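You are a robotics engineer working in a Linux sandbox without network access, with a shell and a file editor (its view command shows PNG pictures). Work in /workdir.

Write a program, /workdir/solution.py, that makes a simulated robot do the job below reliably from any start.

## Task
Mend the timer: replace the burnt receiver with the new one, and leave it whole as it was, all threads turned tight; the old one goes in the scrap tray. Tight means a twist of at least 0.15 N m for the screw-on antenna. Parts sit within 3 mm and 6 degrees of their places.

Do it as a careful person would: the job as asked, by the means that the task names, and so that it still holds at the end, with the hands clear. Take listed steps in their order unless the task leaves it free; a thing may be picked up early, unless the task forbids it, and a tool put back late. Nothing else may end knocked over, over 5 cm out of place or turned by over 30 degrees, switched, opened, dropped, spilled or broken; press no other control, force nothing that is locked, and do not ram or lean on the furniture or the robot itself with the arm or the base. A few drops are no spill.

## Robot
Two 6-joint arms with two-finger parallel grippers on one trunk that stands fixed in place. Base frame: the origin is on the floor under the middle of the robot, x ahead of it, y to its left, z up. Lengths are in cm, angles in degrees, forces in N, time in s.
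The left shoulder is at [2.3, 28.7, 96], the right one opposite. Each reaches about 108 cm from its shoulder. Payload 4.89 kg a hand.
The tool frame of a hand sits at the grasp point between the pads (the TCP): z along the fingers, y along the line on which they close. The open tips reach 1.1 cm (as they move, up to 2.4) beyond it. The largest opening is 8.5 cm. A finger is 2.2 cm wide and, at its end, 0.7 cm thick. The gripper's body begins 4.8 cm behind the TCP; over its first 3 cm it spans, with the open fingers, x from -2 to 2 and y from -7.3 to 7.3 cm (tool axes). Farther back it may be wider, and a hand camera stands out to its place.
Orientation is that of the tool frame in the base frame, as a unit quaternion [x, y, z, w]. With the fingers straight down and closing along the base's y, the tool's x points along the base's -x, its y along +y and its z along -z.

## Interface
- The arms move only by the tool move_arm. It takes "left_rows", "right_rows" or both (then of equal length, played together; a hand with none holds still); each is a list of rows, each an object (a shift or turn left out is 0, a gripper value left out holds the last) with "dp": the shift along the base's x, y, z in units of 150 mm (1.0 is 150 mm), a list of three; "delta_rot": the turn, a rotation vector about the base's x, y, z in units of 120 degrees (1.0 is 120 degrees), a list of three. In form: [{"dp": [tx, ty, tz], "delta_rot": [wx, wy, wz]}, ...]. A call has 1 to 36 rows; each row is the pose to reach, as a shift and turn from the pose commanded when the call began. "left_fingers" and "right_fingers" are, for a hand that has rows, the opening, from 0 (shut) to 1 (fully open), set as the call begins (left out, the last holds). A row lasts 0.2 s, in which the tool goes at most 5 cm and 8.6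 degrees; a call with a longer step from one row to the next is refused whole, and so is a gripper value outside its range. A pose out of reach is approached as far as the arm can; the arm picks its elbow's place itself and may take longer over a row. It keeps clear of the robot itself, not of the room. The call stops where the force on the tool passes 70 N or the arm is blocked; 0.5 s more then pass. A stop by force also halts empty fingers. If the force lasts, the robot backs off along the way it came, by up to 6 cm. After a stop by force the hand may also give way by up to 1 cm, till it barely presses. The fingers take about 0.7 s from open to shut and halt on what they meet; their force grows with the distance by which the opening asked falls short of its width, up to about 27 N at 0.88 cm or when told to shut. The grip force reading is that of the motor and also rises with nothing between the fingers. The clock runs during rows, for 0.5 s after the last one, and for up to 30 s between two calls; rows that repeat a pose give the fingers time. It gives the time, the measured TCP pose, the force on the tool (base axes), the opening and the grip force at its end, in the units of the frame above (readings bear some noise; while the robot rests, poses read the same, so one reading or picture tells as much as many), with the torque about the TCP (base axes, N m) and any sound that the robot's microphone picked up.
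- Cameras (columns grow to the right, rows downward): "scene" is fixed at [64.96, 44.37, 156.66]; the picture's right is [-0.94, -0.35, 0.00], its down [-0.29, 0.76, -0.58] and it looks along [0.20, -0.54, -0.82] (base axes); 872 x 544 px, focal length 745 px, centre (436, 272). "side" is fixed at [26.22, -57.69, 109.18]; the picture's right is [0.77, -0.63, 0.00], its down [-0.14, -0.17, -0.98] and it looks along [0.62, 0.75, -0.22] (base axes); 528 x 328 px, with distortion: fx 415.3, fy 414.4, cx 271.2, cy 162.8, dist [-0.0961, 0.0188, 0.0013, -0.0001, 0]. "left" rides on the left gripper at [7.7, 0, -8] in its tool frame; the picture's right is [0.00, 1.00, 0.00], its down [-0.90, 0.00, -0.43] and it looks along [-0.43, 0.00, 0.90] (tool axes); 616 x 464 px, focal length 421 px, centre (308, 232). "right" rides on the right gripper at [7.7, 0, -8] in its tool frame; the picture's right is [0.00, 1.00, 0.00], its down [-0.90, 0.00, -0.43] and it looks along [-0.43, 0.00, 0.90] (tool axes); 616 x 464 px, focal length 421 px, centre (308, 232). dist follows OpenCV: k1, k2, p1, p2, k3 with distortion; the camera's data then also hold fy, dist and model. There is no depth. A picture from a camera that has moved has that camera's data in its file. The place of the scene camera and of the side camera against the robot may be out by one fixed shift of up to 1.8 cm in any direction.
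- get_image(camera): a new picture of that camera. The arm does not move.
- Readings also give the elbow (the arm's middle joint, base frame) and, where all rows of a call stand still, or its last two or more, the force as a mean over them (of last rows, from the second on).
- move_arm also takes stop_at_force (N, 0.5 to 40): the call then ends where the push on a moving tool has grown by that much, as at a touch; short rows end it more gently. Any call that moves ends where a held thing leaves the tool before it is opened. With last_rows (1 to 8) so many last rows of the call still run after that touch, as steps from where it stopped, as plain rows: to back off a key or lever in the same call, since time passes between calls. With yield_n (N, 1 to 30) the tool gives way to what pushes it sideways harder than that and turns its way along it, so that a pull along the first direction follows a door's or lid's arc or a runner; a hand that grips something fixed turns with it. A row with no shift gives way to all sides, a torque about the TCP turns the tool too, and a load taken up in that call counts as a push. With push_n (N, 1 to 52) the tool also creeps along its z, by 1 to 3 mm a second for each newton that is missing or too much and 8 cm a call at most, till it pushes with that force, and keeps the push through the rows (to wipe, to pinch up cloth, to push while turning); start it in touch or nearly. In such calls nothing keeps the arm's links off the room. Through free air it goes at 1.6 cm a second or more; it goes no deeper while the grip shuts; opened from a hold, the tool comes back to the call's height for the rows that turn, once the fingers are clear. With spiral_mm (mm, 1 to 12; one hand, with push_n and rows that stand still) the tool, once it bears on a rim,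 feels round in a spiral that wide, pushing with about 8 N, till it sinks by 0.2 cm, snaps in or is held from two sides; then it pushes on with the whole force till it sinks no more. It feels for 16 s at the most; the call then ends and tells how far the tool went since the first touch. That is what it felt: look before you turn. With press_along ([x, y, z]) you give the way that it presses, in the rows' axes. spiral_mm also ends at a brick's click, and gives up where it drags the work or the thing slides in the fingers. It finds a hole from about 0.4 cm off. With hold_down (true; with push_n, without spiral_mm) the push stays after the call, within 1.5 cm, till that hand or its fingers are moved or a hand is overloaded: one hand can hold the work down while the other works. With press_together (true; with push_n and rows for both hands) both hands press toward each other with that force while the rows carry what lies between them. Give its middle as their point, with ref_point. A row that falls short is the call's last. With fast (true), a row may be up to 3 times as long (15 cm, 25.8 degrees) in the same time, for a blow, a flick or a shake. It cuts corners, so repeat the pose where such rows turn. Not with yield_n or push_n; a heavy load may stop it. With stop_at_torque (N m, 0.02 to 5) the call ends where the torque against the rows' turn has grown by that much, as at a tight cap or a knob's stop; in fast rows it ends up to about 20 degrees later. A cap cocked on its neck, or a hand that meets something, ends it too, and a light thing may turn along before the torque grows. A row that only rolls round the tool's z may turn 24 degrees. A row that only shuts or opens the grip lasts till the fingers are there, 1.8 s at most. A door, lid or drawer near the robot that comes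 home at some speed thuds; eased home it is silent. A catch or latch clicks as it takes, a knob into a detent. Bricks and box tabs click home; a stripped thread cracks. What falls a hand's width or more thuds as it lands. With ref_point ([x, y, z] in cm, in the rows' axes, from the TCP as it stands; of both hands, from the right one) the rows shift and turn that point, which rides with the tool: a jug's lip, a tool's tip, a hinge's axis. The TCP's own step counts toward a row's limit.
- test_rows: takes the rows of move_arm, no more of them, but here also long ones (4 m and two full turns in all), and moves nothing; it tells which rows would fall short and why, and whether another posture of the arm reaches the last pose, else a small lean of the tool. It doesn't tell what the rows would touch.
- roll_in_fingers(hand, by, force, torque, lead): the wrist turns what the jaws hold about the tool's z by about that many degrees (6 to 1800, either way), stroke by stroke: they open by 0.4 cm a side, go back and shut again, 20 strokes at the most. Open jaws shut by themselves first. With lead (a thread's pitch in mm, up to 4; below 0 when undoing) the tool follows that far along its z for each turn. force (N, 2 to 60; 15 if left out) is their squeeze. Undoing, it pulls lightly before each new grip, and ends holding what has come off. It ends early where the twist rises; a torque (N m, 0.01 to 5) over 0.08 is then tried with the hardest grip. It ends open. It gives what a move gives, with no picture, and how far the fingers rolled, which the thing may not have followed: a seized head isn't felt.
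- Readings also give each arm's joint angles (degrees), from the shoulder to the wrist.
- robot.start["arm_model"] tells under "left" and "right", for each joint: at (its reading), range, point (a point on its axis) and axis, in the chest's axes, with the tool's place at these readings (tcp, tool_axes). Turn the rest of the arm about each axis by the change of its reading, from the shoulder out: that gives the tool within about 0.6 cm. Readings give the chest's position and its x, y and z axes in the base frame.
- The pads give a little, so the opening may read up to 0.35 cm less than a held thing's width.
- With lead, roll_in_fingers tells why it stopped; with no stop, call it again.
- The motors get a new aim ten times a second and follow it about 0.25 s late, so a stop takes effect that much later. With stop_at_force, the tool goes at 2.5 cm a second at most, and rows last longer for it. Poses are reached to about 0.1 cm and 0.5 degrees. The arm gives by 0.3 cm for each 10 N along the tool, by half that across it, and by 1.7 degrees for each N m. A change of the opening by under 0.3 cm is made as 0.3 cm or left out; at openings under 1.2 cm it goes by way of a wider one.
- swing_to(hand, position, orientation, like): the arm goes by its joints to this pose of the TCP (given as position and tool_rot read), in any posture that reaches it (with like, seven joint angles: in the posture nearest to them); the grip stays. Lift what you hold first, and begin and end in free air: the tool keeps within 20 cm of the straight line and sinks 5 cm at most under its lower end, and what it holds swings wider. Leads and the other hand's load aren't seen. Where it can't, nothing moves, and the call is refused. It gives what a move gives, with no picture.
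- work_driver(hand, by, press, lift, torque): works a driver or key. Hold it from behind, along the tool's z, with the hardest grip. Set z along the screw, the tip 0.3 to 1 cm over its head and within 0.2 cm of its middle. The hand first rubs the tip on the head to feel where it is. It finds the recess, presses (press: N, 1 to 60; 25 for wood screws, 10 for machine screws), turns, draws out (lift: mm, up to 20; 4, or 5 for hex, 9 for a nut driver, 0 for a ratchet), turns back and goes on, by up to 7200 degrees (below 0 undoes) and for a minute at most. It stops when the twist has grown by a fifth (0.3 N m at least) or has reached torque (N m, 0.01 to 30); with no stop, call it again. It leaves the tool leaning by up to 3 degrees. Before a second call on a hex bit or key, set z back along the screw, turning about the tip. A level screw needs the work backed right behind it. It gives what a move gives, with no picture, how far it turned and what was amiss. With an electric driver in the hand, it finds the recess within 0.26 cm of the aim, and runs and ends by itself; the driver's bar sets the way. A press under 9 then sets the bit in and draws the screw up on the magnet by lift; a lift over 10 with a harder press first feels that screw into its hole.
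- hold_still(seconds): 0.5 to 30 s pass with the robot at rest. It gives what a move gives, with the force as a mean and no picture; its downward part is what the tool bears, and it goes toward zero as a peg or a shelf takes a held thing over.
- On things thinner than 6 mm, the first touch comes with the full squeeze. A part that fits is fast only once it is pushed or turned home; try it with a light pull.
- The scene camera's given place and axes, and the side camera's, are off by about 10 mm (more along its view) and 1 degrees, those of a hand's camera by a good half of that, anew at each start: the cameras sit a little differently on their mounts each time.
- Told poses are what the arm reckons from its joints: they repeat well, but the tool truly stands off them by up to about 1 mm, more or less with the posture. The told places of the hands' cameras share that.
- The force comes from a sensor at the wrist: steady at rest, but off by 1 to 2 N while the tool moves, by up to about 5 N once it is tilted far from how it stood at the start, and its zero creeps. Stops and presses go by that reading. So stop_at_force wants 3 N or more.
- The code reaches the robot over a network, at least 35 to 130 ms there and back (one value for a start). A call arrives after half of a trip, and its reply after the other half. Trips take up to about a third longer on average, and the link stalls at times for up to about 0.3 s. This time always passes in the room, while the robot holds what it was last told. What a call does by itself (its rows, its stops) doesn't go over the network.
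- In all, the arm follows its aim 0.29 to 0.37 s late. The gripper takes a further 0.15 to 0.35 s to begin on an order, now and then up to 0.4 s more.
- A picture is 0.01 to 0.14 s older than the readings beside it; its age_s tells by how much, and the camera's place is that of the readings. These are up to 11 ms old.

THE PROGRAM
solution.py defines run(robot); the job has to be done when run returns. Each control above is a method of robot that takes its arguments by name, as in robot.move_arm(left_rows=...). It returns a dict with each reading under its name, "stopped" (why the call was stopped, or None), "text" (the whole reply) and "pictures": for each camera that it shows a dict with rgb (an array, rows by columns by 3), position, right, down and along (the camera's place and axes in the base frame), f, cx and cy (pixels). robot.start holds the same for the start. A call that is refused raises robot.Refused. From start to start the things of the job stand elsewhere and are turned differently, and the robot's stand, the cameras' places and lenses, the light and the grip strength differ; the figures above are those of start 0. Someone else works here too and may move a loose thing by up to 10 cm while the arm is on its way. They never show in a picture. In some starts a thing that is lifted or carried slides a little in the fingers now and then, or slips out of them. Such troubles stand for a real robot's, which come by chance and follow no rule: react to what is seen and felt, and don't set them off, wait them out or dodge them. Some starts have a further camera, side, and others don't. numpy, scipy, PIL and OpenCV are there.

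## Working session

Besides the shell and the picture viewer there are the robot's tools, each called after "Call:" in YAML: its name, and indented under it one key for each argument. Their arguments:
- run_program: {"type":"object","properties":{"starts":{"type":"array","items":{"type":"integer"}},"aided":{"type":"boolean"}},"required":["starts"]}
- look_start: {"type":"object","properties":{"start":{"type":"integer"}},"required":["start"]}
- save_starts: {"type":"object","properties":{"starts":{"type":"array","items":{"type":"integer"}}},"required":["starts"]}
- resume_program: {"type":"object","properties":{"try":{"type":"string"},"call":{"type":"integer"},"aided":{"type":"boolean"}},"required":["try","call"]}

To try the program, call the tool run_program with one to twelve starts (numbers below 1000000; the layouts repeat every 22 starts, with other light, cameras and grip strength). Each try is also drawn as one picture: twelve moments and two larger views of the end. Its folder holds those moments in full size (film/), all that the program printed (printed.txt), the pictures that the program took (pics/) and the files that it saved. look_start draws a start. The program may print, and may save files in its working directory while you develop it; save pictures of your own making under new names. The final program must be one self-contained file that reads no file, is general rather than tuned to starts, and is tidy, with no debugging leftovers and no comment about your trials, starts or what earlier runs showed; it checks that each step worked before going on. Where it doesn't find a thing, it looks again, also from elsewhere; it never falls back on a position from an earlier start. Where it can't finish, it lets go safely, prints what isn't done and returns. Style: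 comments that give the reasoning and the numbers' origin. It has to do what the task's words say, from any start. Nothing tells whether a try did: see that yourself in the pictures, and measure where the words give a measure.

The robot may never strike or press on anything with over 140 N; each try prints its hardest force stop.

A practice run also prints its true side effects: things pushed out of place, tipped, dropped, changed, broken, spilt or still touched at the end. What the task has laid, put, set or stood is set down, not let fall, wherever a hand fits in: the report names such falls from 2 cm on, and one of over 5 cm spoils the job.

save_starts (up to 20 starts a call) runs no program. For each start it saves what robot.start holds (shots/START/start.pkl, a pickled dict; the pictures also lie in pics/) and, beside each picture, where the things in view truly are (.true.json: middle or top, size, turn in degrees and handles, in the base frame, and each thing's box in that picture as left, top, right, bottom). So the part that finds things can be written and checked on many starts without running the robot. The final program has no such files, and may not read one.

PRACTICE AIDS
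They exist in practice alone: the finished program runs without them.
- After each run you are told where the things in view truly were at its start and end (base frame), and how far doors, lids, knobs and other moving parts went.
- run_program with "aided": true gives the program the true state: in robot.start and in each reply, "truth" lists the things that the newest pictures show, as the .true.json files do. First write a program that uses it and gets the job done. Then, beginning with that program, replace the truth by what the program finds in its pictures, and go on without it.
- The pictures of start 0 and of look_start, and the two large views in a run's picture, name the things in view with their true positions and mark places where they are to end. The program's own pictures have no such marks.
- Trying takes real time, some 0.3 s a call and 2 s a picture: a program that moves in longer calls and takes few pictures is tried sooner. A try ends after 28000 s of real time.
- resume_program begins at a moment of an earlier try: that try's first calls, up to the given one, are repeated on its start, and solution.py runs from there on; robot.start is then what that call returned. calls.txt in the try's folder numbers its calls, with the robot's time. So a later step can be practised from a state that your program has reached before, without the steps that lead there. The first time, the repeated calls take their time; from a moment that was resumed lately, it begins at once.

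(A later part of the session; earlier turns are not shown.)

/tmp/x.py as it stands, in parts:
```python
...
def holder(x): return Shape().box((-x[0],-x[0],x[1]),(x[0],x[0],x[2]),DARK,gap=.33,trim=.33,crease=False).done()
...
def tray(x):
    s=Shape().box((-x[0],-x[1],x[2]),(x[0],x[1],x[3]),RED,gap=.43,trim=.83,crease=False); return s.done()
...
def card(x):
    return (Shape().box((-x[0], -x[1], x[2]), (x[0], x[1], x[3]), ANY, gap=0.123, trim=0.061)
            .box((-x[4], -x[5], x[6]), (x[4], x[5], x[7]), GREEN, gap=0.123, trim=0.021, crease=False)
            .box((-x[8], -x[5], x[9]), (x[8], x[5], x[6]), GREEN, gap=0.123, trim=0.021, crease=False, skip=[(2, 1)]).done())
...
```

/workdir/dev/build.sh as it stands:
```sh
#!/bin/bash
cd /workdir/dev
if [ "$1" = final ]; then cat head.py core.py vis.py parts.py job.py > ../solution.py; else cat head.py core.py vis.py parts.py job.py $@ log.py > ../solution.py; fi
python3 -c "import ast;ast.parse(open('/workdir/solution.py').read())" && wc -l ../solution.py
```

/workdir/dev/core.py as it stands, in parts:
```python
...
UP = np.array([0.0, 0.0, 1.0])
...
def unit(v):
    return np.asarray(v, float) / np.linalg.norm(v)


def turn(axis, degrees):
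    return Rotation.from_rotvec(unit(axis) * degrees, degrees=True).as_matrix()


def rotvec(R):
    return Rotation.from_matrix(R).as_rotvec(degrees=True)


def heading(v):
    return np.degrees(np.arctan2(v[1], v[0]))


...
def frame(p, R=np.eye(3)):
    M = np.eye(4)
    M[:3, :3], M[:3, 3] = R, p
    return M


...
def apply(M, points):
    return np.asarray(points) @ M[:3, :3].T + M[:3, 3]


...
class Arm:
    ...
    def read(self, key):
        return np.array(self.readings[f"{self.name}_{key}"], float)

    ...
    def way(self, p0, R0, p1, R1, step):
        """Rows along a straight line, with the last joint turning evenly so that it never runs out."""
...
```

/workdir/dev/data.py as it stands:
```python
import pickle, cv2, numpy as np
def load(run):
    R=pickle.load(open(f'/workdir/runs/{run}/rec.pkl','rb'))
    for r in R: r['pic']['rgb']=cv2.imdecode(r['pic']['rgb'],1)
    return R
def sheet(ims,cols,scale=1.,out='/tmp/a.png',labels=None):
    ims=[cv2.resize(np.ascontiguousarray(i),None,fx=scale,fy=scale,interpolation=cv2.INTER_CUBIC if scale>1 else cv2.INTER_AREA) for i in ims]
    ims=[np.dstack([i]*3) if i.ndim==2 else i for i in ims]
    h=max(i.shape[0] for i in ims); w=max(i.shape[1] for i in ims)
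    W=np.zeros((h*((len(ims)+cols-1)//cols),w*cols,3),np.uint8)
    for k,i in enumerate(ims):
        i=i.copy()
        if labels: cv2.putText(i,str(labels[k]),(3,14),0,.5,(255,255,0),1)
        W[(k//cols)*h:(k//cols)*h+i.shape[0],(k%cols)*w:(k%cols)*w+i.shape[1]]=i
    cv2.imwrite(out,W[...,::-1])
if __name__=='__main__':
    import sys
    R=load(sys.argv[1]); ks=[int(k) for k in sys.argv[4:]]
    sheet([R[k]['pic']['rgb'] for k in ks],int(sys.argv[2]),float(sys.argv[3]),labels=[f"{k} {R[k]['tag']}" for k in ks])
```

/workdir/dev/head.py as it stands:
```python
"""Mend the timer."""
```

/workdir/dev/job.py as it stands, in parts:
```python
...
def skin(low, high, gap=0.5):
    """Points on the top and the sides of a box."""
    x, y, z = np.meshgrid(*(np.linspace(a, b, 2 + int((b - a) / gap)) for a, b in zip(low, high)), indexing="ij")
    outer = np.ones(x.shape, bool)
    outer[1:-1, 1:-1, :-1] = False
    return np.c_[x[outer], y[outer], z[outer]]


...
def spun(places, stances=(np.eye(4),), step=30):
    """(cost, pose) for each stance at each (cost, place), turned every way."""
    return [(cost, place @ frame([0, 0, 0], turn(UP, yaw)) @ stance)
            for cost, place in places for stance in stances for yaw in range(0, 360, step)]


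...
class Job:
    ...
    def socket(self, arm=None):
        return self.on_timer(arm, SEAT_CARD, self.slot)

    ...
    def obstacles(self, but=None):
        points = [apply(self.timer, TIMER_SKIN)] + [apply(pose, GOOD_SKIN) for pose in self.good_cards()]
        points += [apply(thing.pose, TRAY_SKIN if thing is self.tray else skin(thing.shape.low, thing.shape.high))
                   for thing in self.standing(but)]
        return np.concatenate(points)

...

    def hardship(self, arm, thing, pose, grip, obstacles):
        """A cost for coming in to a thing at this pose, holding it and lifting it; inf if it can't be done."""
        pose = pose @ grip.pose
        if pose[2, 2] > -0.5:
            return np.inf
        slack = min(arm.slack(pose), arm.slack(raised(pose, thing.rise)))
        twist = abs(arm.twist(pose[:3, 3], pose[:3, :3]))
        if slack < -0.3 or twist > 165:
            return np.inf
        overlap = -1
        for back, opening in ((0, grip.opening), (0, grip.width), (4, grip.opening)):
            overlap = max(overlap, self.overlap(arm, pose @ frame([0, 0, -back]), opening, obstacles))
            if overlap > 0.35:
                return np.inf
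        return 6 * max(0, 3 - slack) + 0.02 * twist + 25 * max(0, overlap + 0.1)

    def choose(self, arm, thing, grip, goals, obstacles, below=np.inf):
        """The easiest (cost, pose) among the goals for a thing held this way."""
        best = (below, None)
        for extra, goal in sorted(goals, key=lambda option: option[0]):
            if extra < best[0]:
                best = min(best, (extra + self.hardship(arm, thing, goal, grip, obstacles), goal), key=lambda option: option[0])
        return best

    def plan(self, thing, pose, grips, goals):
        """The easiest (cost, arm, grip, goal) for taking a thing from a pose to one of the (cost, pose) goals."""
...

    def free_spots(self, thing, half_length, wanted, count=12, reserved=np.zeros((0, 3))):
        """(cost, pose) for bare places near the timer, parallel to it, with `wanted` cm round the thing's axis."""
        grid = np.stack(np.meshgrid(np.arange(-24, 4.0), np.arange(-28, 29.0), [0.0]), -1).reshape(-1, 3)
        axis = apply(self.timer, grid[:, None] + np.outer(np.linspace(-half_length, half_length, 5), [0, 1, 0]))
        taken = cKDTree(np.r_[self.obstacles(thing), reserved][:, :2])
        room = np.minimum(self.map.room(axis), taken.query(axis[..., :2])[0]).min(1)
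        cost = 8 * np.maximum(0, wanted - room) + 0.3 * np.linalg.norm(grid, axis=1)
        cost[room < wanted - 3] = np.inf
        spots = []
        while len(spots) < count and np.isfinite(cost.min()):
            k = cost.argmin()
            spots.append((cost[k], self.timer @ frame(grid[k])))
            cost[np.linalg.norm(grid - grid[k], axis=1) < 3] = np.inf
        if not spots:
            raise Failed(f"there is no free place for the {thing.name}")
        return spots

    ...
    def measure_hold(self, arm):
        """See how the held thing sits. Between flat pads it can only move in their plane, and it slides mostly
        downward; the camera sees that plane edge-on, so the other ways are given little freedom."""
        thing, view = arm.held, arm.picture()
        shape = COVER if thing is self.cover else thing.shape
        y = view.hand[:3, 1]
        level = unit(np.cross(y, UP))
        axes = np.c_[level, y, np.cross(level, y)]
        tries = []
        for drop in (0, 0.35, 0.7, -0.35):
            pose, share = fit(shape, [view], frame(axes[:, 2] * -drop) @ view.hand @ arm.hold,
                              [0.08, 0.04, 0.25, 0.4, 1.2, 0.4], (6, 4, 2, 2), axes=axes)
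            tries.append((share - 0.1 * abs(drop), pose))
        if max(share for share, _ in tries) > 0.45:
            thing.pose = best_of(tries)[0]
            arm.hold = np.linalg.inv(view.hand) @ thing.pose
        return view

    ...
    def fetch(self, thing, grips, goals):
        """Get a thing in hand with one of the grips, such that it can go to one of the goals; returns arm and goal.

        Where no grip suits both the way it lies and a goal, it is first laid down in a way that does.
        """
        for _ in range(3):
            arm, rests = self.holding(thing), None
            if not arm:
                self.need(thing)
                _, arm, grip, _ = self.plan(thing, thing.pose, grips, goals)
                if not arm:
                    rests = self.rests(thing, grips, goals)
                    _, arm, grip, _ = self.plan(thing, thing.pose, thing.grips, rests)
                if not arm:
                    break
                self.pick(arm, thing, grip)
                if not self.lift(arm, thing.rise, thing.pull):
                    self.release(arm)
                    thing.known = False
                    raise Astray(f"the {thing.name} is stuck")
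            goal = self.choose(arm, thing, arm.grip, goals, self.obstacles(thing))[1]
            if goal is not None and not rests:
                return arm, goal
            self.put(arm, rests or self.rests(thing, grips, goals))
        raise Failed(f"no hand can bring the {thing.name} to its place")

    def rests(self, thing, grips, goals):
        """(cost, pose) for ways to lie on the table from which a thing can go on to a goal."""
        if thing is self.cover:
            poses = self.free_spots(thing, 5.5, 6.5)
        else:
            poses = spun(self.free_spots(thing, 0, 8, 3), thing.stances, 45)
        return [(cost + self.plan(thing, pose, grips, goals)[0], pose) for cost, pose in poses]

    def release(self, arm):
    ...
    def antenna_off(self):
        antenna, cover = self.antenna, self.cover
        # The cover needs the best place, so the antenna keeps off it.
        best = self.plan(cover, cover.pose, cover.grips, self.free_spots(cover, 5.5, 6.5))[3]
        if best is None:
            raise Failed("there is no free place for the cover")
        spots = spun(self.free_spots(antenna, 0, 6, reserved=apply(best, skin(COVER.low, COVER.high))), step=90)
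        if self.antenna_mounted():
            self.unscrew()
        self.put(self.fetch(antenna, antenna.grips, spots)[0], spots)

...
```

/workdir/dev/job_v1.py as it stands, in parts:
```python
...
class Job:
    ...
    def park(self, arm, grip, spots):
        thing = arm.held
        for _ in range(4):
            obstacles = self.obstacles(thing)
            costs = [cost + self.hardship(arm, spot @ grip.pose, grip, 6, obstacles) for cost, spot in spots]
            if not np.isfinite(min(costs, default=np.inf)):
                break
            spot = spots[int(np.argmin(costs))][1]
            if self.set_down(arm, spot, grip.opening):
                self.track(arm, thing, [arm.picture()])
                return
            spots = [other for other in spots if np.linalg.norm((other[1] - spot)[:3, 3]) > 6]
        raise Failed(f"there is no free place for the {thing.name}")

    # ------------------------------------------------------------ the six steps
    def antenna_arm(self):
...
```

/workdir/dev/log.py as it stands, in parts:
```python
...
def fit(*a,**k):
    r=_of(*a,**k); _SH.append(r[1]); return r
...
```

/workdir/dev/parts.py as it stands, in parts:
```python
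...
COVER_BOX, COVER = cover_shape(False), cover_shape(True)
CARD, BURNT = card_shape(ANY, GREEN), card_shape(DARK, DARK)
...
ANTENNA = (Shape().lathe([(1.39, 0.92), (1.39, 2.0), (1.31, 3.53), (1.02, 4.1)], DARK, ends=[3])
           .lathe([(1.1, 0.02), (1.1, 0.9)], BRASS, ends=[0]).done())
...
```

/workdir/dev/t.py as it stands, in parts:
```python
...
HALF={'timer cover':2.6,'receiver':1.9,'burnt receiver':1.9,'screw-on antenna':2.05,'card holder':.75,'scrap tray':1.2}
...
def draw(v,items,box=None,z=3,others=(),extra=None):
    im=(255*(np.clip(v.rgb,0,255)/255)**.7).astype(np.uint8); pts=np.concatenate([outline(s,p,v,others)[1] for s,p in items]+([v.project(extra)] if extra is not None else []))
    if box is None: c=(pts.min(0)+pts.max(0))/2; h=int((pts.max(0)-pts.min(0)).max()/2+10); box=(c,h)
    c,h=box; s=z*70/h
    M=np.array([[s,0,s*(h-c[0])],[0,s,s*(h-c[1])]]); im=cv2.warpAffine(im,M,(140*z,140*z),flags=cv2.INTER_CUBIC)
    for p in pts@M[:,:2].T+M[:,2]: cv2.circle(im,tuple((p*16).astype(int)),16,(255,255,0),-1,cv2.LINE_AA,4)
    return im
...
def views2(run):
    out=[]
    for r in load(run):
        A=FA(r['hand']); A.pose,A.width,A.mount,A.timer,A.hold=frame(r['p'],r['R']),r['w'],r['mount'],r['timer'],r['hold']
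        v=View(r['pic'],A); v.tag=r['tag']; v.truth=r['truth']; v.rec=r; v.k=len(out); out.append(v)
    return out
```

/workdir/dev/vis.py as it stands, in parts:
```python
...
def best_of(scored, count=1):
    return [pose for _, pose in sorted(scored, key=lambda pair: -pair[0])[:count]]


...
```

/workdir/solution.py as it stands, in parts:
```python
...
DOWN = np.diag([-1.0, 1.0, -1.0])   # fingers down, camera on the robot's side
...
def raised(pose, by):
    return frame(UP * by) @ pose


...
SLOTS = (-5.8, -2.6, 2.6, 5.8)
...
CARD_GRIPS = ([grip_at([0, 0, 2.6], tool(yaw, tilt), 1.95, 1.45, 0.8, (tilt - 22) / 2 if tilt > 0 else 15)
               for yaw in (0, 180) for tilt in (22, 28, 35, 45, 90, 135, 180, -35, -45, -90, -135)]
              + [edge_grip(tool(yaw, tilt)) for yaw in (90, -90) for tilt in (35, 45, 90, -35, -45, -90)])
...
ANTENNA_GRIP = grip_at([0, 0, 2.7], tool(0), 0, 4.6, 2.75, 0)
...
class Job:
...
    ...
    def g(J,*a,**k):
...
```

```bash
            Thing("scrap tray", TRAY, lambda view: hued(view, -30, 8), (25, 180), 6, upright))
'''
p=p.replace('''    def __init__(self, name, shape, mask, area, blur, stances, period=180):
        self.name, self.shape, self.mask, self.area, self.blur = name, shape, mask, area, blur
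        self.stances, self.period = stances, period
''','''    def __init__(self, name, shape, mask, area, blur, stances, grips=(), rise=0.0, pull=0.0, period=180):
        self.name, self.shape, self.mask, self.area, self.blur = name, shape, mask, area, blur
        self.stances, self.period = stances, period
        self.grips, self.rise, self.pull = grips, rise, pull     # it is lifted straight by `rise`, with at most `pull` N
''').replace("for yaw in range(0, self.period, 10)]","for yaw in range(0, 360 if stance[2, 2] < 0.5 else self.period, 10)]")
open('parts.py','w').write(p)
c=open('core.py').read()
c=c.replace('''        self.held = self.hold = None        # the thing in the fingers, and its pose in the tool frame''','''        self.held = self.grip = self.hold = None    # the thing in the fingers, how it was taken, its pose in the tool frame''')
c=c.replace('''    width = property''','''    aim = property(lambda self: frame(self.aim_p, self.aim_R))
    width = property''')
a=c.index('    def roll('); b=c.index('    def press(')
c=c[:a]+'''    def roll(self, degrees, step=22, by=np.zeros(3), **options):
        """Turn the upright hand about its own axis, anticlockwise from above, while it shifts a little."""
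        n = int(np.ceil(abs(degrees) / step)) or 1
        rows = [{"dp": (by * k / n / 15).tolist(), "delta_rot": [0, 0, degrees * k / n / 120]} for k in range(1, n + 1)]
        return self._call(rows, (self.aim_p + by, turn(UP, degrees) @ self.aim_R), **options)

'''+c[b:]
open('core.py','w').write(c)
E
cat > log.py <<'E'


# ---- dev only
import pickle as _pk, traceback as _tb, time as _tm, base64 as _b64, zlib as _zl
np.set_printoptions(precision=2, suppress=True, linewidth=200)
_L=[]; _REC=[]; _TR={'truth':[]}; _J={}; _TAG=['']; _N=[0]; _SNAP=[]
_RESUME=globals().get('_RESUME'); _HOOK=globals().get('_HOOK')
def _log(*a):
    _L.append(' '.join(str(x) for x in a))
_HALF={'timer cover':2.6,'receiver':1.9,'burnt receiver':1.9,'screw-on antenna':2.05,'card holder':.75,'scrap tray':1.2}
_NAME={'antenna':'screw-on antenna','cover':'timer cover','burnt receiver':'burnt receiver','new receiver':'receiver','holder':'card holder','scrap tray':'scrap tray'}
def _err(thing):
    if thing is None or thing.pose is None: return ''
    n=_NAME[thing.name]; c=apply(thing.pose,UP*_HALF[n]); ts=[t for t in _TR['truth'] if t['name']==n and 'centre' in t]
    s=f"{thing.name} at {c} yaw {heading(thing.pose[:3,0]):.1f} tilt {np.degrees(np.arccos(np.clip(thing.pose[2,2],-1,1))):.1f}"
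    if not ts: return s
    t=min(ts,key=lambda t:np.linalg.norm(c-t['centre']))
    return s+f" ERR {c-t['centre']} dyaw {wrap(heading(thing.pose[:3,0])-t['yaw']-90,90):.1f} truetilt {t['tilt']}"
_oc=Arm._call
def _call(A,rows,end,**o):
    try: return _oc(A,rows,end,**o)
    finally:
        _N[0]+=1; r=A.readings; oo={k[-12:]:(round(v,2) if not isinstance(v,list) else '') for k,v in o.items()}
        _log(f"    {A.name[0]} #{_N[0]} t{r['time']} n{len(rows)} {oo or ''} p{A.p} e{A.p-end[0]} F{A.force.round(1)} Mz{A.read('moment')[2]} w{A.width}",(r['stopped'] or '')[:110],r.get('heard','') or '')
Arm._call=_call
def _picture(A):
    r=A.robot.get_image(camera=A.name); v=View(r['pictures'][A.name],A); _TR['truth']=r.get('truth',[]); _N[0]+=1
    p=dict(r['pictures'][A.name]); p['rgb']=cv2.imencode('.png',p['rgb'])[1]; J=_J['job']
    _REC.append(dict(tag=_TAG[0],hand=A.name,cam=A.name,pic=p,p=A.p,R=A.R,w=A.width,truth=_TR['truth'],time=A.readings['time'],mount=A.mount,timer=A.timer,
        held=A.held and A.held.name,hold=A.hold,poses={t.name:(t.pose,t.known) for t in J.things},slot=J.slot))
    _log(f"   pic {len(_REC)-1}"); return v
Arm.picture=_picture
_SH=[]
_of=fit
def fit(*a,**k):
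    r=_of(*a,**k); _SH.append(r[1]); return r
def _state(J):
    return dict(timer=J.timer,slot=J.slot,map=J.map and {k:(v.astype(np.float16) if k=='clear' else v) for k,v in J.map.__dict__.items()},able=[a.name for a in J.able],things={t.name:(t.pose,t.known) for t in J.things},
        arms={a.name:dict(mount=a.mount,timer=a.timer,held=a.held and a.held.name,hold=a.hold,grip=a.grip and tuple(a.grip),held_width=a.held_width,aim_p=a.aim_p,aim_R=a.aim_R) for a in J.arms})
def _restore(J,S):
    J.timer,J.slot=S['timer'],S['slot']; J.map=TableMap.__new__(TableMap); J.map.__dict__.update(S['map']); J.map.clear=J.map.clear.astype(float); J.able=[a for a in J.arms if a.name in S['able']]
    for t in J.things: t.pose,t.known=S['things'][t.name]
    for a in J.arms:
        a.__dict__.update(S['arms'][a.name]); a.held=next((t for t in J.things if t.name==a.held),None); a.grip=a.grip and Grip(*a.grip)
_STEPS='find_timer antenna_off cover_off spot_burnt burnt_out new_in cover_on antenna_on'.split()
def _wrap(name,after=None,top=False):
    f=getattr(Job,name,None)
    if f is None: return
    def g(J,*a,**k):
        _J['job']=J; n=len(_SH); t0=_tm.process_time()
        if name in _STEPS:
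            if _RESUME and _STEPS.index(name)<_STEPS.index(_RESUME['step']): return
            _SNAP.append(dict(step=name,call=_N[0],state=_state(J),start=_J['start']))
        if top: _TAG[0]=name; _log('STEP',name,[x.name for x in a if hasattr(x,'name')],f'snap {len(_SNAP)-1} call {_N[0]}')
        try: r=f(J,*a,**k)
        except (Astray,Failed) as e:
            if not hasattr(e,'told'): e.told=1; _log('  !!',name,type(e).__name__,e,'share %.2f'%max(_SH[n:],default=0))
            raise
        if after and (x:=after(J,r,*a)) is not None: _log('  ',name,x,'share %.2f'%max(_SH[n:],default=0),'%.1fs'%(_tm.process_time()-t0))
        return r
    setattr(Job,name,g)
def _timer(T): return f"{T[:3,3]} {heading(T[:3,0]):.2f}" if T is not None else None
_DONE={'new_in':'card','cover_on':'cover','antenna_on':'antenna'}
for _n in _STEPS+['find','leave']: _wrap(_n,(lambda J,r,*a:_err(a[0])) if _n=='find' else (lambda J,r,*a,_n=_n:'RESULT '+_err(getattr(J,_DONE[_n]))) if _n in _DONE else None,top=True)
_wrap('survey',lambda J,r,A,*a:f"{A.name} {len(r)} timer {_timer(A.timer)} mount {(np.linalg.inv(A.told_mount)@A.mount)[:3,3]}")
_wrap('track',lambda J,r,A,t,*a:_err(t))
_wrap('measure_hold',lambda J,r,A,*a:f"hold {apply(A.hold,A.held.shape.middle)} "+_err(A.held))
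_wrap('measure_board',lambda J,r,A,*a:_timer(A.timer))
_wrap('take',lambda J,r,A,t,g:f"{A.name} hold {apply(A.hold,A.held.shape.middle)} grip {rotvec(g.pose[:3,:3]@DOWN).round(0)} {g.opening}")
_wrap('rests',lambda J,r,*a:f"{sum(np.isfinite(c) for c,_ in r)} of {len(r)}")
_init=Job.__init__
def _jinit(J,robot):
    class F: start=_RESUME['start'] if _RESUME else robot.start
    _J['start']={k:({n:{**p,'rgb':None} for n,p in v.items()} if k=='pictures' else v) for k,v in F.start.items() if k!='truth'}
    _init(J,F); J.robot=robot
    for a in J.arms: a.robot=robot
    if _RESUME: _restore(J,_RESUME['state']); J.arms[0].readings.update(robot.hold_still(seconds=.5)); _N[0]=_RESUME['call']+1
Job.__init__=_jinit
_run=run
_print=print
def print(*a): _log('PRINT',*a)
def run(robot):
    if _HOOK: _HOOK()
    try: _run(robot)
    except SystemExit: pass
    except Exception as e:
        _log(_tb.format_exc()); _print('EXC',repr(e)[:200])
    finally:
        open('log.txt','w').write('\n'.join(_L)); _pk.dump(_REC,open('rec.pkl','wb')); _pk.dump(_SNAP,open('snap.pkl','wb'))
        _print([l.strip()[3:80] for l in _L if '!!' in l][:8],[l[6:60] for l in _L if l.startswith('PRINT')][-1:])
E
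cat > resume.py <<'E'
# usage: resume.py RUN SNAP [extra files] -> dev solution.py that goes on from that snapshot; prints the call number
import sys,pickle,base64,zlib,subprocess
S=pickle.load(open(f'/workdir/runs/{sys.argv[1]}/snap.pkl','rb'))[int(sys.argv[2])]
open('/tmp/_res.py','w').write(f"\nimport pickle,base64,zlib\n_RESUME=pickle.loads(zlib.decompress(base64.b64decode({base64.b64encode(zlib.compress(pickle.dumps(S)))!r})))\n")
subprocess.run(['/workdir/dev/build.sh','/tmp/_res.py']+sys.argv[3:]); print(S['step'],'call',S['call'])
E
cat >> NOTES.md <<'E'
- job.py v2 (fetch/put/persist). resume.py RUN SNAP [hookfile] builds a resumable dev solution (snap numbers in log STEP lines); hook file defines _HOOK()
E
./build.sh; python3 -m pyflakes ../solution.py 2>&1 | head
```

```text
1520 ../solution.py
python3.13: No module named pyflakes
```

```bash
cd /workdir/dev; cat > /tmp/y.py <<'E'
exec(open('/workdir/dev/t.py').read())
SH={'antenna':(ANTENNA,'screw-on antenna'),'new receiver':(CARD,'receiver'),'burnt receiver':(BURNT,'burnt receiver'),'cover':(COVER,'timer cover')}
ims=[]
for run in ['012_start3','012_start14','012_start8']:
    for v in views2(run):
        h=v.rec['held']
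        if not h or h=='cover': continue
        shape,n=SH[h]; P0=v.hand@v.rec['hold']
        t=min([t for t in v.truth if t['name']==n],key=lambda t:np.linalg.norm(t['centre']-apply(P0,UP*HALF[n])))
        if t['tilt']>2: continue
        T=frame(t['centre'],turn(UP,heading(P0[:3,0])))@frame(-UP*HALF[n])
        y=v.hand[:3,1]; level=unit(np.cross(y,UP)); axes=np.c_[level,y,np.cross(level,y)]
        out=[]
        for true_drop in(0,.2,.45):
            tries=[]
            for drop in (0,.35,.7,-.35):
                pose,share=fit(shape,[v],frame(axes[:,2]*(true_drop-drop))@T,[0.08,0.04,0.25,0.4,1.2,0.4],(6,4,2,2),axes=axes)
                tries.append((share-.1*abs(drop),pose))
            P=best_of(tries)[0]; out.append(f"{((P-T)[:3,3]@axes).round(2)} {rotvec(P[:3,:3]@T[:3,:3].T)@y:.1f} sh {max(s for s,_ in tries):.2f}")
        print(run,v.k,h[:7],' | '.join(out),axes[2,2].round(1))
        ims.append(draw(v,[(shape,P)]))
sheet(ims[:15],5,.7)
E
python3 /tmp/y.py
```

```text
012_start3 11 antenna [0.02 0.01 0.01] -0.2 sh 0.60 | [ 0.03  0.01 -0.  ] -0.1 sh 0.56 | [0.02 0.01 0.03] -0.2 sh 0.57 1.0
012_start3 23 burnt r [0.03 0.08 0.04] -0.0 sh 0.64 | [0.03 0.08 0.02] 0.2 sh 0.62 | [0.02 0.08 0.05] -0.1 sh 0.60 1.0
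012_start3 24 burnt r [0.02 0.04 0.08] -0.1 sh 0.69 | [0.02 0.04 0.09] -0.2 sh 0.67 | [0.02 0.04 0.09] -0.2 sh 0.65 1.0
012_start3 29 new rec [0.02 0.07 0.02] 0.2 sh 0.82 | [0.01 0.08 0.03] 0.2 sh 0.82 | [0.01 0.07 0.03] 0.2 sh 0.78 1.0
012_start14 7 antenna [ 0.04 -0.02  0.  ] -0.3 sh 0.54 | [ 0.02 -0.02  0.04] -0.3 sh 0.54 | [ 0.03 -0.02  0.02] -0.3 sh 0.52 1.0
012_start14 17 burnt r [0.   0.01 0.02] 0.0 sh 0.65 | [-0.01  0.01  0.04] -0.0 sh 0.64 | [-0.01  0.01  0.03] 0.0 sh 0.59 1.0
012_start14 18 burnt r [ 0.01 -0.05 -0.01] 0.1 sh 0.65 | [ 0.02 -0.05 -0.02] 0.1 sh 0.63 | [ 0.02 -0.05 -0.02] 0.1 sh 0.60 1.0
012_start14 23 new rec [ 0.01 -0.04  0.04] -0.3 sh 0.97 | [ 0.   -0.04  0.06] 0.1 sh 0.97 | [ 0.01 -0.04  0.05] 0.1 sh 0.88 1.0
012_start14 24 new rec [0.01 0.01 0.01] -0.5 sh 0.90 | [-0.02  0.01  0.03] 0.2 sh 0.90 | [-0.01  0.01  0.03] 0.2 sh 0.86 1.0
012_start14 25 new rec [ 0.   -0.01 -0.  ] -0.1 sh 0.95 | [-0.01 -0.01  0.  ] -0.1 sh 0.95 | [-0.   -0.01 -0.  ] -0.1 sh 0.92 1.0
012_start14 35 antenna [ 0.09 -0.01 -0.02] -0.4 sh 0.49 | [ 0.07 -0.01  0.02] -0.4 sh 0.49 | [ 0.08 -0.01 -0.  ] -0.4 sh 0.45 1.0
012_start8 11 antenna [-0.    0.   -0.13] -0.2 sh 0.33 | [-0.    0.   -0.15] -0.0 sh 0.27 | [ 0.    0.01 -0.11] -0.2 sh 0.31 1.0
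012_start8 21 burnt r [ 0.01 -0.    0.03] 0.0 sh 0.69 | [ 0.   -0.    0.04] -0.0 sh 0.66 | [ 0.   -0.    0.04] -0.0 sh 0.61 1.0
012_start8 22 burnt r [ 0.   -0.01  0.05] -0.0 sh 0.67 | [-0.01 -0.01  0.07] -0.2 sh 0.63 | [-0.01 -0.01  0.06] -0.1 sh 0.62 1.0
```

```bash
cd /workdir/dev; sed -i 's/if max(share for share, _ in tries) > 0.45:/if max(share for share, _ in tries) > 0.3:/' job.py; ./build.sh
```

```text
1520 ../solution.py
```

Call:
run_program:
  starts: [3,8,14,5]
  aided: true

```text
start 3: the program ran to its end; ended at 42 s after 23 calls; force stops 0; side effects: none; picture: runs/014_start3/film.png
truly, at the start (base frame, cm): timer cover middle [82.5, 10.0, 78.0], turned -90.0 degrees; receiver middle [82.4, 26.2, 76.7], turned -94.0 degrees; screw-on antenna middle [82.5, 10.0, 82.6], turned -90.0 degrees; scrap tray top [78.3, -4.8, 74.4], turned 158.0 degrees; scrap tray middle [78.3, -4.8, 75.2], turned 158.0 degrees; knurled nut middle [72.0, 52.7, 74.6], turned -90.0 degrees
truly, at the end (base frame, cm): timer cover middle [82.5, 10.0, 78.0], turned -90.0 degrees; receiver middle [82.4, 26.2, 76.7], turned -94.0 degrees; screw-on antenna middle [82.5, 10.0, 82.6], turned -90.0 degrees; scrap tray top [78.3, -4.8, 74.4], turned 158.0 degrees; card holder middle [82.4, 26.2, 74.7], turned -94.0 degrees
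['antenna_off Failed there is no free place for the cover share 0.00'] ['Stopped, since there is no free place for the cover. N']

start 8: the program ran to its end; ended at 41 s after 23 calls; force stops 0; side effects: none; picture: runs/014_start8/film.png
truly, at the start (base frame, cm): timer cover middle [87.5, 0.0, 78.0], turned -90.0 degrees; receiver middle [93.3, 15.3, 76.7], turned -115.0 degrees; screw-on antenna middle [87.5, 0.0, 82.6], turned -90.0 degrees; scrap tray top [87.0, -19.0, 74.4], turned -90.0 degrees; scrap tray middle [87.0, -19.0, 75.2], turned -90.0 degrees
truly, at the end (base frame, cm): timer cover middle [87.5, 0.0, 78.0], turned -90.0 degrees; receiver middle [93.3, 15.3, 76.7], turned -115.0 degrees; screw-on antenna middle [87.5, 0.0, 82.6], turned -90.0 degrees; scrap tray top [87.0, -19.0, 74.4], turned -90.0 degrees; knurled nut middle [77.0, 42.7, 74.6], turned -90.0 degrees; knurled nut middle [77.0, 48.3, 74.6], turned -90.0 degrees
['antenna_off Failed there is no free place for the cover share 0.00'] ['Stopped, since there is no free place for the cover. N']

start 14: the program ran to its end; ended at 24 s after 14 calls; force stops 0; side effects: none; picture: runs/014_start14/film.png
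truly, at the start (base frame, cm): timer cover middle [69.0, -47.7, 78.0], turned -135.0 degrees; receiver middle [73.4, -32.3, 76.7], turned -129.0 degrees; screw-on antenna middle [69.0, -47.7, 82.6], turned -135.0 degrees; scrap tray top [59.6, -42.3, 74.4], turned 92.0 degrees; scrap tray middle [59.6, -42.3, 75.2], turned 92.0 degrees; lap timer leaflet middle [78.2, -61.7, 87.3], turned -129.0 degrees; card holder middle [73.4, -32.3, 74.7], turned -129.0 degrees
truly, at the end (base frame, cm): timer cover middle [69.0, -47.7, 78.0], turned -135.0 degrees; receiver middle [73.4, -32.3, 76.7], turned -129.0 degrees; screw-on antenna middle [69.0, -47.7, 82.6], turned -135.0 degrees; scrap tray top [59.6, -42.3, 74.4], turned 92.0 degrees; scrap tray middle [59.6, -42.3, 75.2], turned 92.0 degrees; card holder middle [73.4, -32.3, 74.7], turned -129.0 degrees; lap timer leaflet middle [78.2, -61.7, 87.3], turned -129.0 degrees
['antenna_off Failed there is no free place for the cover share 0.00'] ['Stopped, since there is no free place for the cover. N']

start 5: the program ran to its end; ended at 39 s after 23 calls; force stops 0; side effects: none; picture: runs/014_start5/film.png
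truly, at the start (base frame, cm): timer cover middle [77.5, 0.0, 78.0], turned -90.0 degrees; receiver middle [64.7, 12.8, 76.7], turned -60.0 degrees; screw-on antenna middle [77.5, 0.0, 82.6], turned -90.0 degrees; scrap tray top [77.0, -19.0, 74.4], turned -90.0 degrees; card holder middle [64.7, 12.8, 74.7], turned -60.0 degrees; knurled nut middle [67.0, 42.7, 74.6], turned -90.0 degrees; knurled nut middle [67.0, 48.3, 74.6], turned -90.0 degrees; scrap tray middle [77.0, -19.0, 75.2], turned -90.0 degrees; contact board middle [75.5, 45.5, 74.8], turned -96.0 degrees
truly, at the end (base frame, cm): timer cover middle [77.5, 0.0, 78.0], turned -90.0 degrees; receiver middle [64.7, 12.8, 76.7], turned -60.0 degrees; screw-on antenna middle [77.5, 0.0, 82.6], turned -90.0 degrees; scrap tray top [77.0, -19.0, 74.4], turned -90.0 degrees; knurled nut middle [67.0, 42.7, 74.6], turned -90.0 degrees; knurled nut middle [67.0, 48.3, 74.6], turned -90.0 degrees; card holder middle [64.7, 12.8, 74.7], turned -60.0 degrees; contact board middle [75.5, 45.5, 74.8], turned -96.0 degrees; scrap tray middle [77.0, -19.0, 75.2], turned -90.0 degrees
['antenna_off Failed there is no free place for the cover share 0.00'] ['Stopped, since there is no free place for the cover. N']
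```

```bash
cd /workdir/dev; python3 - <<'E'
s=open('job.py').read()
s=s.replace('''        best = self.plan(cover, cover.pose, cover.grips, self.free_spots(cover, 5.5, 6.5))[3]
''','''        places, obstacles = self.free_spots(cover, 5.5, 6.5), self.obstacles(cover)
        _, best = min((self.choose(arm, cover, grip, places, obstacles) for arm in self.able for grip in cover.grips),
                      key=lambda option: option[0])
''')
open('job.py','w').write(s)
E
./build.sh; cat > off.py <<'E'
import pickle,sys,time
exec(open('/workdir/solution.py').read())
def job(run,k):
    S=pickle.load(open(f'/workdir/runs/{run}/snap.pkl','rb'))[k]
    class F: start=S['start']
    J=Job(F); _restore(J,S['state']); _J['job']=J; return J
def gs(g): return g and (rotvec(g.pose[:3,:3]@DOWN).round(0).tolist(),g.opening)
E
cat > /tmp/y.py <<'E'
exec(open('/workdir/dev/off.py').read())
rng=np.random.default_rng(0)
for run in ['014_start3','014_start8','014_start14','014_start5']:
    J=job(run,1); print(run,J.tray.known,J.holder.known)
    a,c=J.antenna,J.cover
    places,ob=J.free_spots(c,5.5,6.5),J.obstacles(c)
    _,best=min((J.choose(arm,c,g,places,ob) for arm in J.able for g in c.grips),key=lambda o:o[0])
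    spots=spun(J.free_spots(a,0,6,reserved=apply(best,skin(COVER.low,COVER.high))),step=90)
    a.pose=J.choose(J.able[0],a,ANTENNA_GRIP,spots,J.obstacles(a))[1]
    r=J.plan(c,c.pose,c.grips,J.free_spots(c,5.5,6.5)); c.pose=r[3]; print(' ant',a.pose[:3,3],'cover',r[0].round(1),r[1].name,gs(r[2]),c.pose[:3,3])
    for slot in SLOTS:
        J.slot=slot; t=time.time()
        r=J.plan(J.burnt,J.socket(),CARD_GRIPS,spun([(0,raised(J.tray.pose,.4))],[np.eye(4)]+J.burnt.stances))
        r2=J.plan(J.card,raised(J.holder.pose,.8),CARD_GRIPS,spun([(0,J.socket())],step=180))
        print('  ',slot,round(r[0],1),r[1] and r[1].name,gs(r[2]),r[3] is not None and r[3][2,2].round(1),'|',round(r2[0],1),r2[1] and r2[1].name,gs(r2[2]),round(time.time()-t,1))
        out=[]
        for st in (0,2,4):
            P=J.free_spots(J.card,0,5)[rng.integers(10)][1]@frame([0,0,0],turn(UP,rng.uniform(0,360)))@J.card.stances[st]
            goals=spun([(0,J.socket())],step=180); t=time.time()
            r=J.plan(J.card,P,CARD_GRIPS,goals)
            if not r[1]: r=J.plan(J.card,P,CARD_GRIPS,J.rests(J.card,CARD_GRIPS,goals)); out.append('via')
            out.append(f"{r[0]:.0f} {gs(r[2])} {time.time()-t:.1f}s;")
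        print('       ',*out)
    out=[]
    for st in (1,1,1,2):
        P=J.free_spots(a,0,5)[rng.integers(10)][1]@frame([0,0,0],turn(UP,rng.uniform(0,360)))@a.stances[st]; t=time.time()
        r=J.plan(a,P,a.grips,spots)
        if not r[1]: r=J.plan(a,P,a.grips,J.rests(a,a.grips,spots)); out.append('via')
        out.append(f"{r[0]:.0f} {gs(r[2])} {time.time()-t:.1f}s;")
    print('   ant',*out)
E
time python3 /tmp/y.py
```

```text
1522 ../solution.py
real	3m45.292s
user	3m35.178s
sys	0m0.163s
```

```bash
cd /workdir/dev; python3 - <<'E'
s=open('job.py').read()
a=s.index('    def hardship('); b=s.index('    def free_spots(')
s=s[:a]+'''    def hardship(self, arm, thing, pose, grip, obstacles, limit=np.inf):
        """A cost for coming in to a thing at this pose, holding it and lifting it; inf if it can't be done
        for less than the limit."""
        pose = pose @ grip.pose
        if pose[2, 2] > -0.5 or limit <= 0:
            return np.inf
        slack = min(arm.slack(pose), arm.slack(raised(pose, thing.rise)))
        twist = abs(arm.twist(pose[:3, 3], pose[:3, :3]))
        cost, overlap = 6 * max(0, 3 - slack) + 0.02 * twist, -0.1
        if slack < -0.3 or twist > 165 or cost >= limit:
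            return np.inf
        for back, opening in ((0, grip.opening), (0, grip.width), (4, grip.opening)):
            overlap = max(overlap, self.overlap(arm, pose @ frame([0, 0, -back]), opening, obstacles))
            if overlap > 0.35 or cost + 25 * (overlap + 0.1) >= limit:
                return np.inf
        return cost + 25 * (overlap + 0.1)

    def choose(self, arm, thing, grip, goals, obstacles, limit=np.inf):
        """The easiest (cost, pose) among the (cost, pose) goals for a thing held this way."""
        best = (np.inf, None)
        for extra, goal in sorted(goals, key=lambda option: option[0]):
            if extra < limit:
                cost = extra + self.hardship(arm, thing, goal, grip, obstacles, limit - extra)
                if cost < limit:
                    limit, best = cost, (cost, goal)
        return best

    def plan(self, thing, grips, goals):
        """The easiest (arm, grip) for taking a thing from where it is to one of the goals."""
        obstacles, limit, best = self.obstacles(thing), np.inf, (None, None)
        for grip in grips:
            for arm in self.able:
                cost = grip.cost + self.hardship(arm, thing, thing.pose, grip, obstacles, limit - grip.cost)
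                if cost < limit:
                    cost += self.choose(arm, thing, grip, goals, obstacles, limit - cost)[0]
                if cost < limit:
                    limit, best = cost, (arm, grip)
        return best

'''+s[b:]
s=s.replace("_, arm, grip, _ = self.plan(thing, thing.pose, grips, goals)","arm, grip = self.plan(thing, grips, goals)")
s=s.replace("_, arm, grip, _ = self.plan(thing, thing.pose, thing.grips, rests)","arm, grip = self.plan(thing, thing.grips, rests)")
s=s.replace('''        return [(cost + self.plan(thing, pose, grips, goals)[0], pose) for cost, pose in poses]
''','''        obstacles = self.obstacles(thing)
        ways = [(grip.cost + self.choose(arm, thing, grip, goals, obstacles)[0], arm, grip)
                for grip in grips for arm in self.able]
        rests = []
        for cost, pose in poses:
            least = np.inf
            for onward, arm, grip in sorted(ways, key=lambda way: way[0]):
                if onward < least:
                    least = min(least, onward + self.hardship(arm, thing, pose, grip, obstacles, least - onward))
            rests.append((cost + least, pose))
        return rests
''')
open('job.py','w').write(s)
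E
./build.sh; cat >> off.py <<'E'
print=_print
E
cat > /tmp/y.py <<'E'
exec(open('/workdir/dev/off.py').read())
rng=np.random.default_rng(0)
def pl(J,t,P,grips,goals):
    old=t.pose; t.pose=P; t0=time.time(); arm,g=J.plan(t,grips,goals); s=''
    if not arm: goals=J.rests(t,grips,goals); arm,g=J.plan(t,t.grips,goals); s='via '
    t.pose=old
    if not arm: return 'NONE;',None
    c,G=J.choose(arm,t,g,goals,J.obstacles(t))
    return f"{s}{arm.name[0]} {c:.0f} {gs(g)} z{G[2,2]:.0f} {time.time()-t0:.1f}s;",G
for run in ['014_start3','014_start8','014_start14','014_start5']:
    J=job(run,1); print(run,J.tray.known,J.holder.known)
    a,c=J.antenna,J.cover
    places,ob=J.free_spots(c,5.5,6.5),J.obstacles(c)
    _,best=min((J.choose(arm,c,g,places,ob) for arm in J.able for g in c.grips),key=lambda o:o[0])
    spots=spun(J.free_spots(a,0,6,reserved=apply(best,skin(COVER.low,COVER.high))),step=90)
    a.pose=J.choose(J.able[0],a,ANTENNA_GRIP,spots,J.obstacles(a))[1]
    s,c.pose=pl(J,c,c.pose,c.grips,J.free_spots(c,5.5,6.5)); print(' ant',a.pose[:3,3],'cover',s,c.pose[:3,3])
    for slot in SLOTS[::-1][:2] if run[-1]=='5' else SLOTS:
        J.slot=slot; goals=spun([(0,J.socket())],step=180)
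        print('  ',slot,pl(J,J.burnt,J.socket(),CARD_GRIPS,spun([(0,raised(J.tray.pose,.4))],[np.eye(4)]+J.burnt.stances))[0],pl(J,J.card,raised(J.holder.pose,.8),CARD_GRIPS,goals)[0])
        print('       ',*[pl(J,J.card,J.free_spots(J.card,0,5)[rng.integers(10)][1]@frame([0,0,0],turn(UP,rng.uniform(0,360)))@J.card.stances[st],CARD_GRIPS,goals)[0] for st in (0,2,4)])
    print('   ant',*[pl(J,a,J.free_spots(a,0,5)[rng.integers(10)][1]@frame([0,0,0],turn(UP,rng.uniform(0,360)))@a.stances[st],a.grips,spots)[0] for st in(1,1,1,2)])
E
time python3 /tmp/y.py
```

```text
1535 ../solution.py
014_start3 True True
 ant [72.37 26.05 74.04] cover l 5 ([0.0, 0.0, -90.0], 8.0) z1 0.1s; [71.39 12.05 74.04]
   -5.8 l 0 ([0.0, -22.0, 0.0], 1.45) z1 0.1s; l 0 ([0.0, -22.0, 0.0], 1.45) z1 0.0s;
        via l 52 ([-69.0, -69.0, -69.0], 4.2) z0 1.4s; via l 27 ([0.0, -45.0, 0.0], 1.45) z0 1.1s; via l 28 ([-166.0, 0.0, 69.0], 1.45) z0 1.8s;
   -2.6 l 0 ([0.0, -22.0, 0.0], 1.45) z1 0.1s; l 0 ([0.0, -22.0, 0.0], 1.45) z1 0.0s;
        l 7 ([-35.0, -35.0, -85.0], 4.2) z1 0.1s; r 0 ([0.0, -35.0, 0.0], 1.45) z1 0.0s; via l 28 ([0.0, 135.0, 0.0], 1.45) z0 1.1s;
   2.6 l 0 ([0.0, -22.0, 0.0], 1.45) z1 0.1s; l 0 ([0.0, -22.0, 0.0], 1.45) z1 0.0s;
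        l 2 ([-27.0, -27.0, -87.0], 4.2) z1 0.1s; via r 33 ([0.0, -45.0, 0.0], 1.45) z0 1.3s; via l 28 ([-166.0, 0.0, 69.0], 1.45) z0 1.3s;
   5.8 l 0 ([0.0, -22.0, 0.0], 1.45) z1 0.1s; l 0 ([0.0, -22.0, 0.0], 1.45) z1 0.0s;
        l 2 ([-35.0, 35.0, 85.0], 4.2) z1 0.1s; r 1 ([0.0, -35.0, 0.0], 1.45) z1 0.0s; via l 28 ([0.0, 135.0, 0.0], 1.45) z0 1.2s;
   ant l 6 ([-69.0, 0.0, 166.0], 4.6) z1 0.1s; l 6 ([0.0, -45.0, 0.0], 4.6) z1 0.0s; via l 36 ([-166.0, 0.0, 69.0], 4.6) z0 1.1s; via l 36 ([-0.0, -135.0, -0.0], 4.6) z0 1.1s;
014_start8 True True
 ant [80.5  13.95 73.97] cover r 5 ([16.0, 16.0, -89.0], 8.0) z1 0.1s; [76.5  -0.05 73.97]
   -5.8 r 0 ([0.0, -22.0, 0.0], 1.45) z1 0.0s; l 0 ([0.0, -22.0, 0.0], 1.45) z1 0.0s;
        via l 37 ([-69.0, 69.0, 69.0], 4.2) z0 1.1s; via r 20 ([-166.0, 0.0, 69.0], 1.45) z0 1.0s; via l 19 ([0.0, 135.0, 0.0], 1.45) z0 1.2s;
   -2.6 r 0 ([0.0, -22.0, 0.0], 1.45) z1 0.1s; l 0 ([0.0, -22.0, 0.0], 1.45) z1 0.1s;
        l 2 ([-27.0, -27.0, -87.0], 4.2) z1 0.1s; l 0 ([0.0, -35.0, 0.0], 1.45) z1 0.0s; via l 19 ([0.0, 135.0, 0.0], 1.45) z0 1.1s;
   2.6 r 0 ([0.0, -22.0, 0.0], 1.45) z1 0.1s; l 0 ([0.0, -22.0, 0.0], 1.45) z1 0.0s;
        l 10 ([-27.0, -27.0, -87.0], 4.2) z1 0.1s; l 0 ([0.0, -35.0, 0.0], 1.45) z1 0.0s; via l 19 ([-166.0, 0.0, 69.0], 1.45) z0 1.2s;
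   5.8 r 0 ([0.0, -22.0, 0.0], 1.45) z1 0.1s; l 0 ([0.0, -22.0, 0.0], 1.45) z1 0.0s;
        r 10 ([-27.0, -27.0, -87.0], 4.2) z1 0.1s; l 0 ([0.0, -35.0, 0.0], 1.45) z1 0.0s; via l 19 ([0.0, 135.0, 0.0], 1.45) z0 1.1s;
   ant l 5 ([0.0, -45.0, 0.0], 4.6) z1 0.1s; l 6 ([-69.0, 0.0, 166.0], 4.6) z1 0.1s; via l 32 ([-127.0, 0.0, 127.0], 4.6) z0 1.5s; NONE;
014_start14 True True
 ant [ 84.51 -32.19  74.01] cover r 18 ([0.0, 0.0, 90.0], 8.0) z1 0.1s; [ 50.58 -57.67  74.01]
   -5.8 r 0 ([0.0, -22.0, 0.0], 1.45) z1 0.0s; r 1 ([0.0, -22.0, 0.0], 1.45) z1 0.0s;
        via r 47 ([-69.0, 69.0, 69.0], 4.2) z0 1.0s; via r 30 ([-127.0, 0.0, 127.0], 1.45) z0 1.1s; via r 30 ([-166.0, 0.0, 69.0], 1.45) z0 1.0s;
   -2.6 r 0 ([0.0, -22.0, 0.0], 1.45) z1 0.1s; r 1 ([0.0, -22.0, 0.0], 1.45) z1 0.0s;
        NONE; via r 30 ([0.0, -90.0, 0.0], 1.45) z0 1.0s; via r 30 ([0.0, 135.0, 0.0], 1.45) z0 1.0s;
   2.6 r 0 ([0.0, -22.0, 0.0], 1.45) z1 0.0s; r 1 ([0.0, -22.0, 0.0], 1.45) z1 0.0s;
        via r 49 ([-69.0, -69.0, -69.0], 4.2) z0 0.9s; NONE; via r 30 ([-166.0, 0.0, 69.0], 1.45) z0 1.4s;
   5.8 r 0 ([0.0, -22.0, 0.0], 1.45) z1 0.1s; r 1 ([0.0, -22.0, 0.0], 1.45) z1 0.0s;
        r 1 ([-35.0, 35.0, 85.0], 4.2) z1 0.0s; r 1 ([0.0, -45.0, 0.0], 1.45) z1 0.0s; via r 30 ([0.0, 135.0, 0.0], 1.45) z0 1.0s;
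   ant r 8 ([0.0, -35.0, 0.0], 4.6) z1 0.0s; via r 41 ([-127.0, 0.0, 127.0], 4.6) z0 0.5s; r 8 ([-69.0, 0.0, 166.0], 4.6) z1 0.0s; NONE;
014_start5 True True
 ant [77.48 17.03 74.06] cover l 5 ([0.0, 0.0, -90.0], 8.0) z1 0.1s; [66.49 -3.97 74.06]
   5.8 l 0 ([0.0, -22.0, 0.0], 1.45) z1 0.1s; r 1 ([0.0, -22.0, 0.0], 1.45) z1 0.0s;
        via l 40 ([-69.0, 69.0, 69.0], 4.2) z0 1.4s; r 1 ([0.0, -35.0, 0.0], 1.45) z1 0.0s; via l 23 ([0.0, 135.0, 0.0], 1.45) z0 1.5s;
   2.6 l 0 ([0.0, -22.0, 0.0], 1.45) z1 0.1s; r 0 ([0.0, -22.0, 0.0], 1.45) z1 0.1s;
        r 7 ([-35.0, -35.0, -85.0], 4.2) z1 0.1s; l 3 ([-69.0, 0.0, 166.0], 1.45) z1 0.1s; via l 23 ([-166.0, 0.0, 69.0], 1.45) z0 1.4s;
   ant l 7 ([-69.0, 0.0, 166.0], 4.6) z1 0.1s; via l 33 ([0.0, -90.0, 0.0], 4.6) z0 1.4s; l 5 ([0.0, -45.0, 0.0], 4.6) z1 0.1s; via l 33 ([-0.0, -135.0, -0.0], 4.6) z0 1.3s;
real	0m46.387s
user	0m43.857s
sys	0m0.090s
```

Call:
run_program:
  starts: [3,8,14]
  aided: true

```text
start 3: the program ran to its end; ended at 426 s after 221 calls; force stops 0; side effects: none; picture: runs/015_start3/film.png
truly, at the start (base frame, cm): timer cover middle [82.5, 10.0, 78.0], turned -90.0 degrees; receiver middle [82.4, 26.2, 76.7], turned -94.0 degrees; screw-on antenna middle [82.5, 10.0, 82.6], turned -90.0 degrees; scrap tray top [78.3, -4.8, 74.4], turned 158.0 degrees; scrap tray middle [78.3, -4.8, 75.2], turned 158.0 degrees; knurled nut middle [72.0, 52.7, 74.6], turned -90.0 degrees
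truly, at the end (base frame, cm): timer cover middle [82.5, 10.0, 78.0], turned -90.0 degrees; receiver middle [82.5, 7.4, 78.1], turned -90.0 degrees; screw-on antenna middle [82.5, 10.0, 82.6], turned -11.0 degrees; burnt receiver middle [77.6, -5.9, 74.8], turned -149.0 degrees; scrap tray top [78.3, -4.8, 74.4], turned 158.0 degrees; card holder middle [82.4, 26.2, 74.7], turned -94.0 degrees
[] ['The timer is mended.']

start 8: the program ran to its end; ended at 624 s after 192 calls; force stops 0; side effects: none; picture: runs/015_start8/film.png
truly, at the start (base frame, cm): timer cover middle [87.5, 0.0, 78.0], turned -90.0 degrees; receiver middle [93.3, 15.3, 76.7], turned -115.0 degrees; screw-on antenna middle [87.5, 0.0, 82.6], turned -90.0 degrees; scrap tray top [87.0, -19.0, 74.4], turned -90.0 degrees; scrap tray middle [87.0, -19.0, 75.2], turned -90.0 degrees
truly, at the end (base frame, cm): timer cover middle [76.5, 0.0, 76.6], turned -90.0 degrees; receiver middle [87.5, 5.8, 78.1], turned -90.0 degrees; receiver middle [87.5, 2.6, 78.1], turned -90.0 degrees; receiver middle [93.3, 15.3, 76.7], turned -115.0 degrees; receiver middle [87.5, -5.8, 78.1], turned -90.0 degrees; screw-on antenna middle [80.5, 13.9, 76.0], turned 15.0 degrees; burnt receiver middle [86.2, -18.9, 74.8], turned -88.0 degrees; scrap tray top [87.0, -19.0, 74.4], turned -90.0 degrees; knurled nut middle [77.0, 42.7, 74.6], turned -90.0 degrees; knurled nut middle [77.0, 48.3, 74.6], turned -90.0 degrees
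['track Astray the scrap tray is not where it was share 0.46', 'find Failed the burnt receiver was not found share 0.82'] ['Stopped, since the burnt receiver was not found. Not d']

start 14: the program ran to its end; ended at 398 s after 210 calls; force stops 0; side effects: none; picture: runs/015_start14/film.png
truly, at the start (base frame, cm): timer cover middle [69.0, -47.7, 78.0], turned -135.0 degrees; receiver middle [73.4, -32.3, 76.7], turned -129.0 degrees; screw-on antenna middle [69.0, -47.7, 82.6], turned -135.0 degrees; scrap tray top [59.6, -42.3, 74.4], turned 92.0 degrees; scrap tray middle [59.6, -42.3, 75.2], turned 92.0 degrees; lap timer leaflet middle [78.2, -61.7, 87.3], turned -129.0 degrees; card holder middle [73.4, -32.3, 74.7], turned -129.0 degrees
truly, at the end (base frame, cm): timer cover middle [69.0, -47.7, 78.0], turned -135.0 degrees; receiver middle [67.1, -49.5, 78.1], turned -135.0 degrees; screw-on antenna middle [69.0, -47.7, 82.6], turned -101.0 degrees; burnt receiver middle [60.0, -41.6, 74.8], turned -111.0 degrees; scrap tray top [59.6, -42.3, 74.4], turned 92.0 degrees; scrap tray middle [59.6, -42.3, 75.2], turned 92.0 degrees; card holder middle [73.3, -32.3, 74.7], turned -130.0 degrees; lap timer leaflet middle [78.2, -61.7, 87.3], turned -129.0 degrees
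[] ['The timer is mended.']
```

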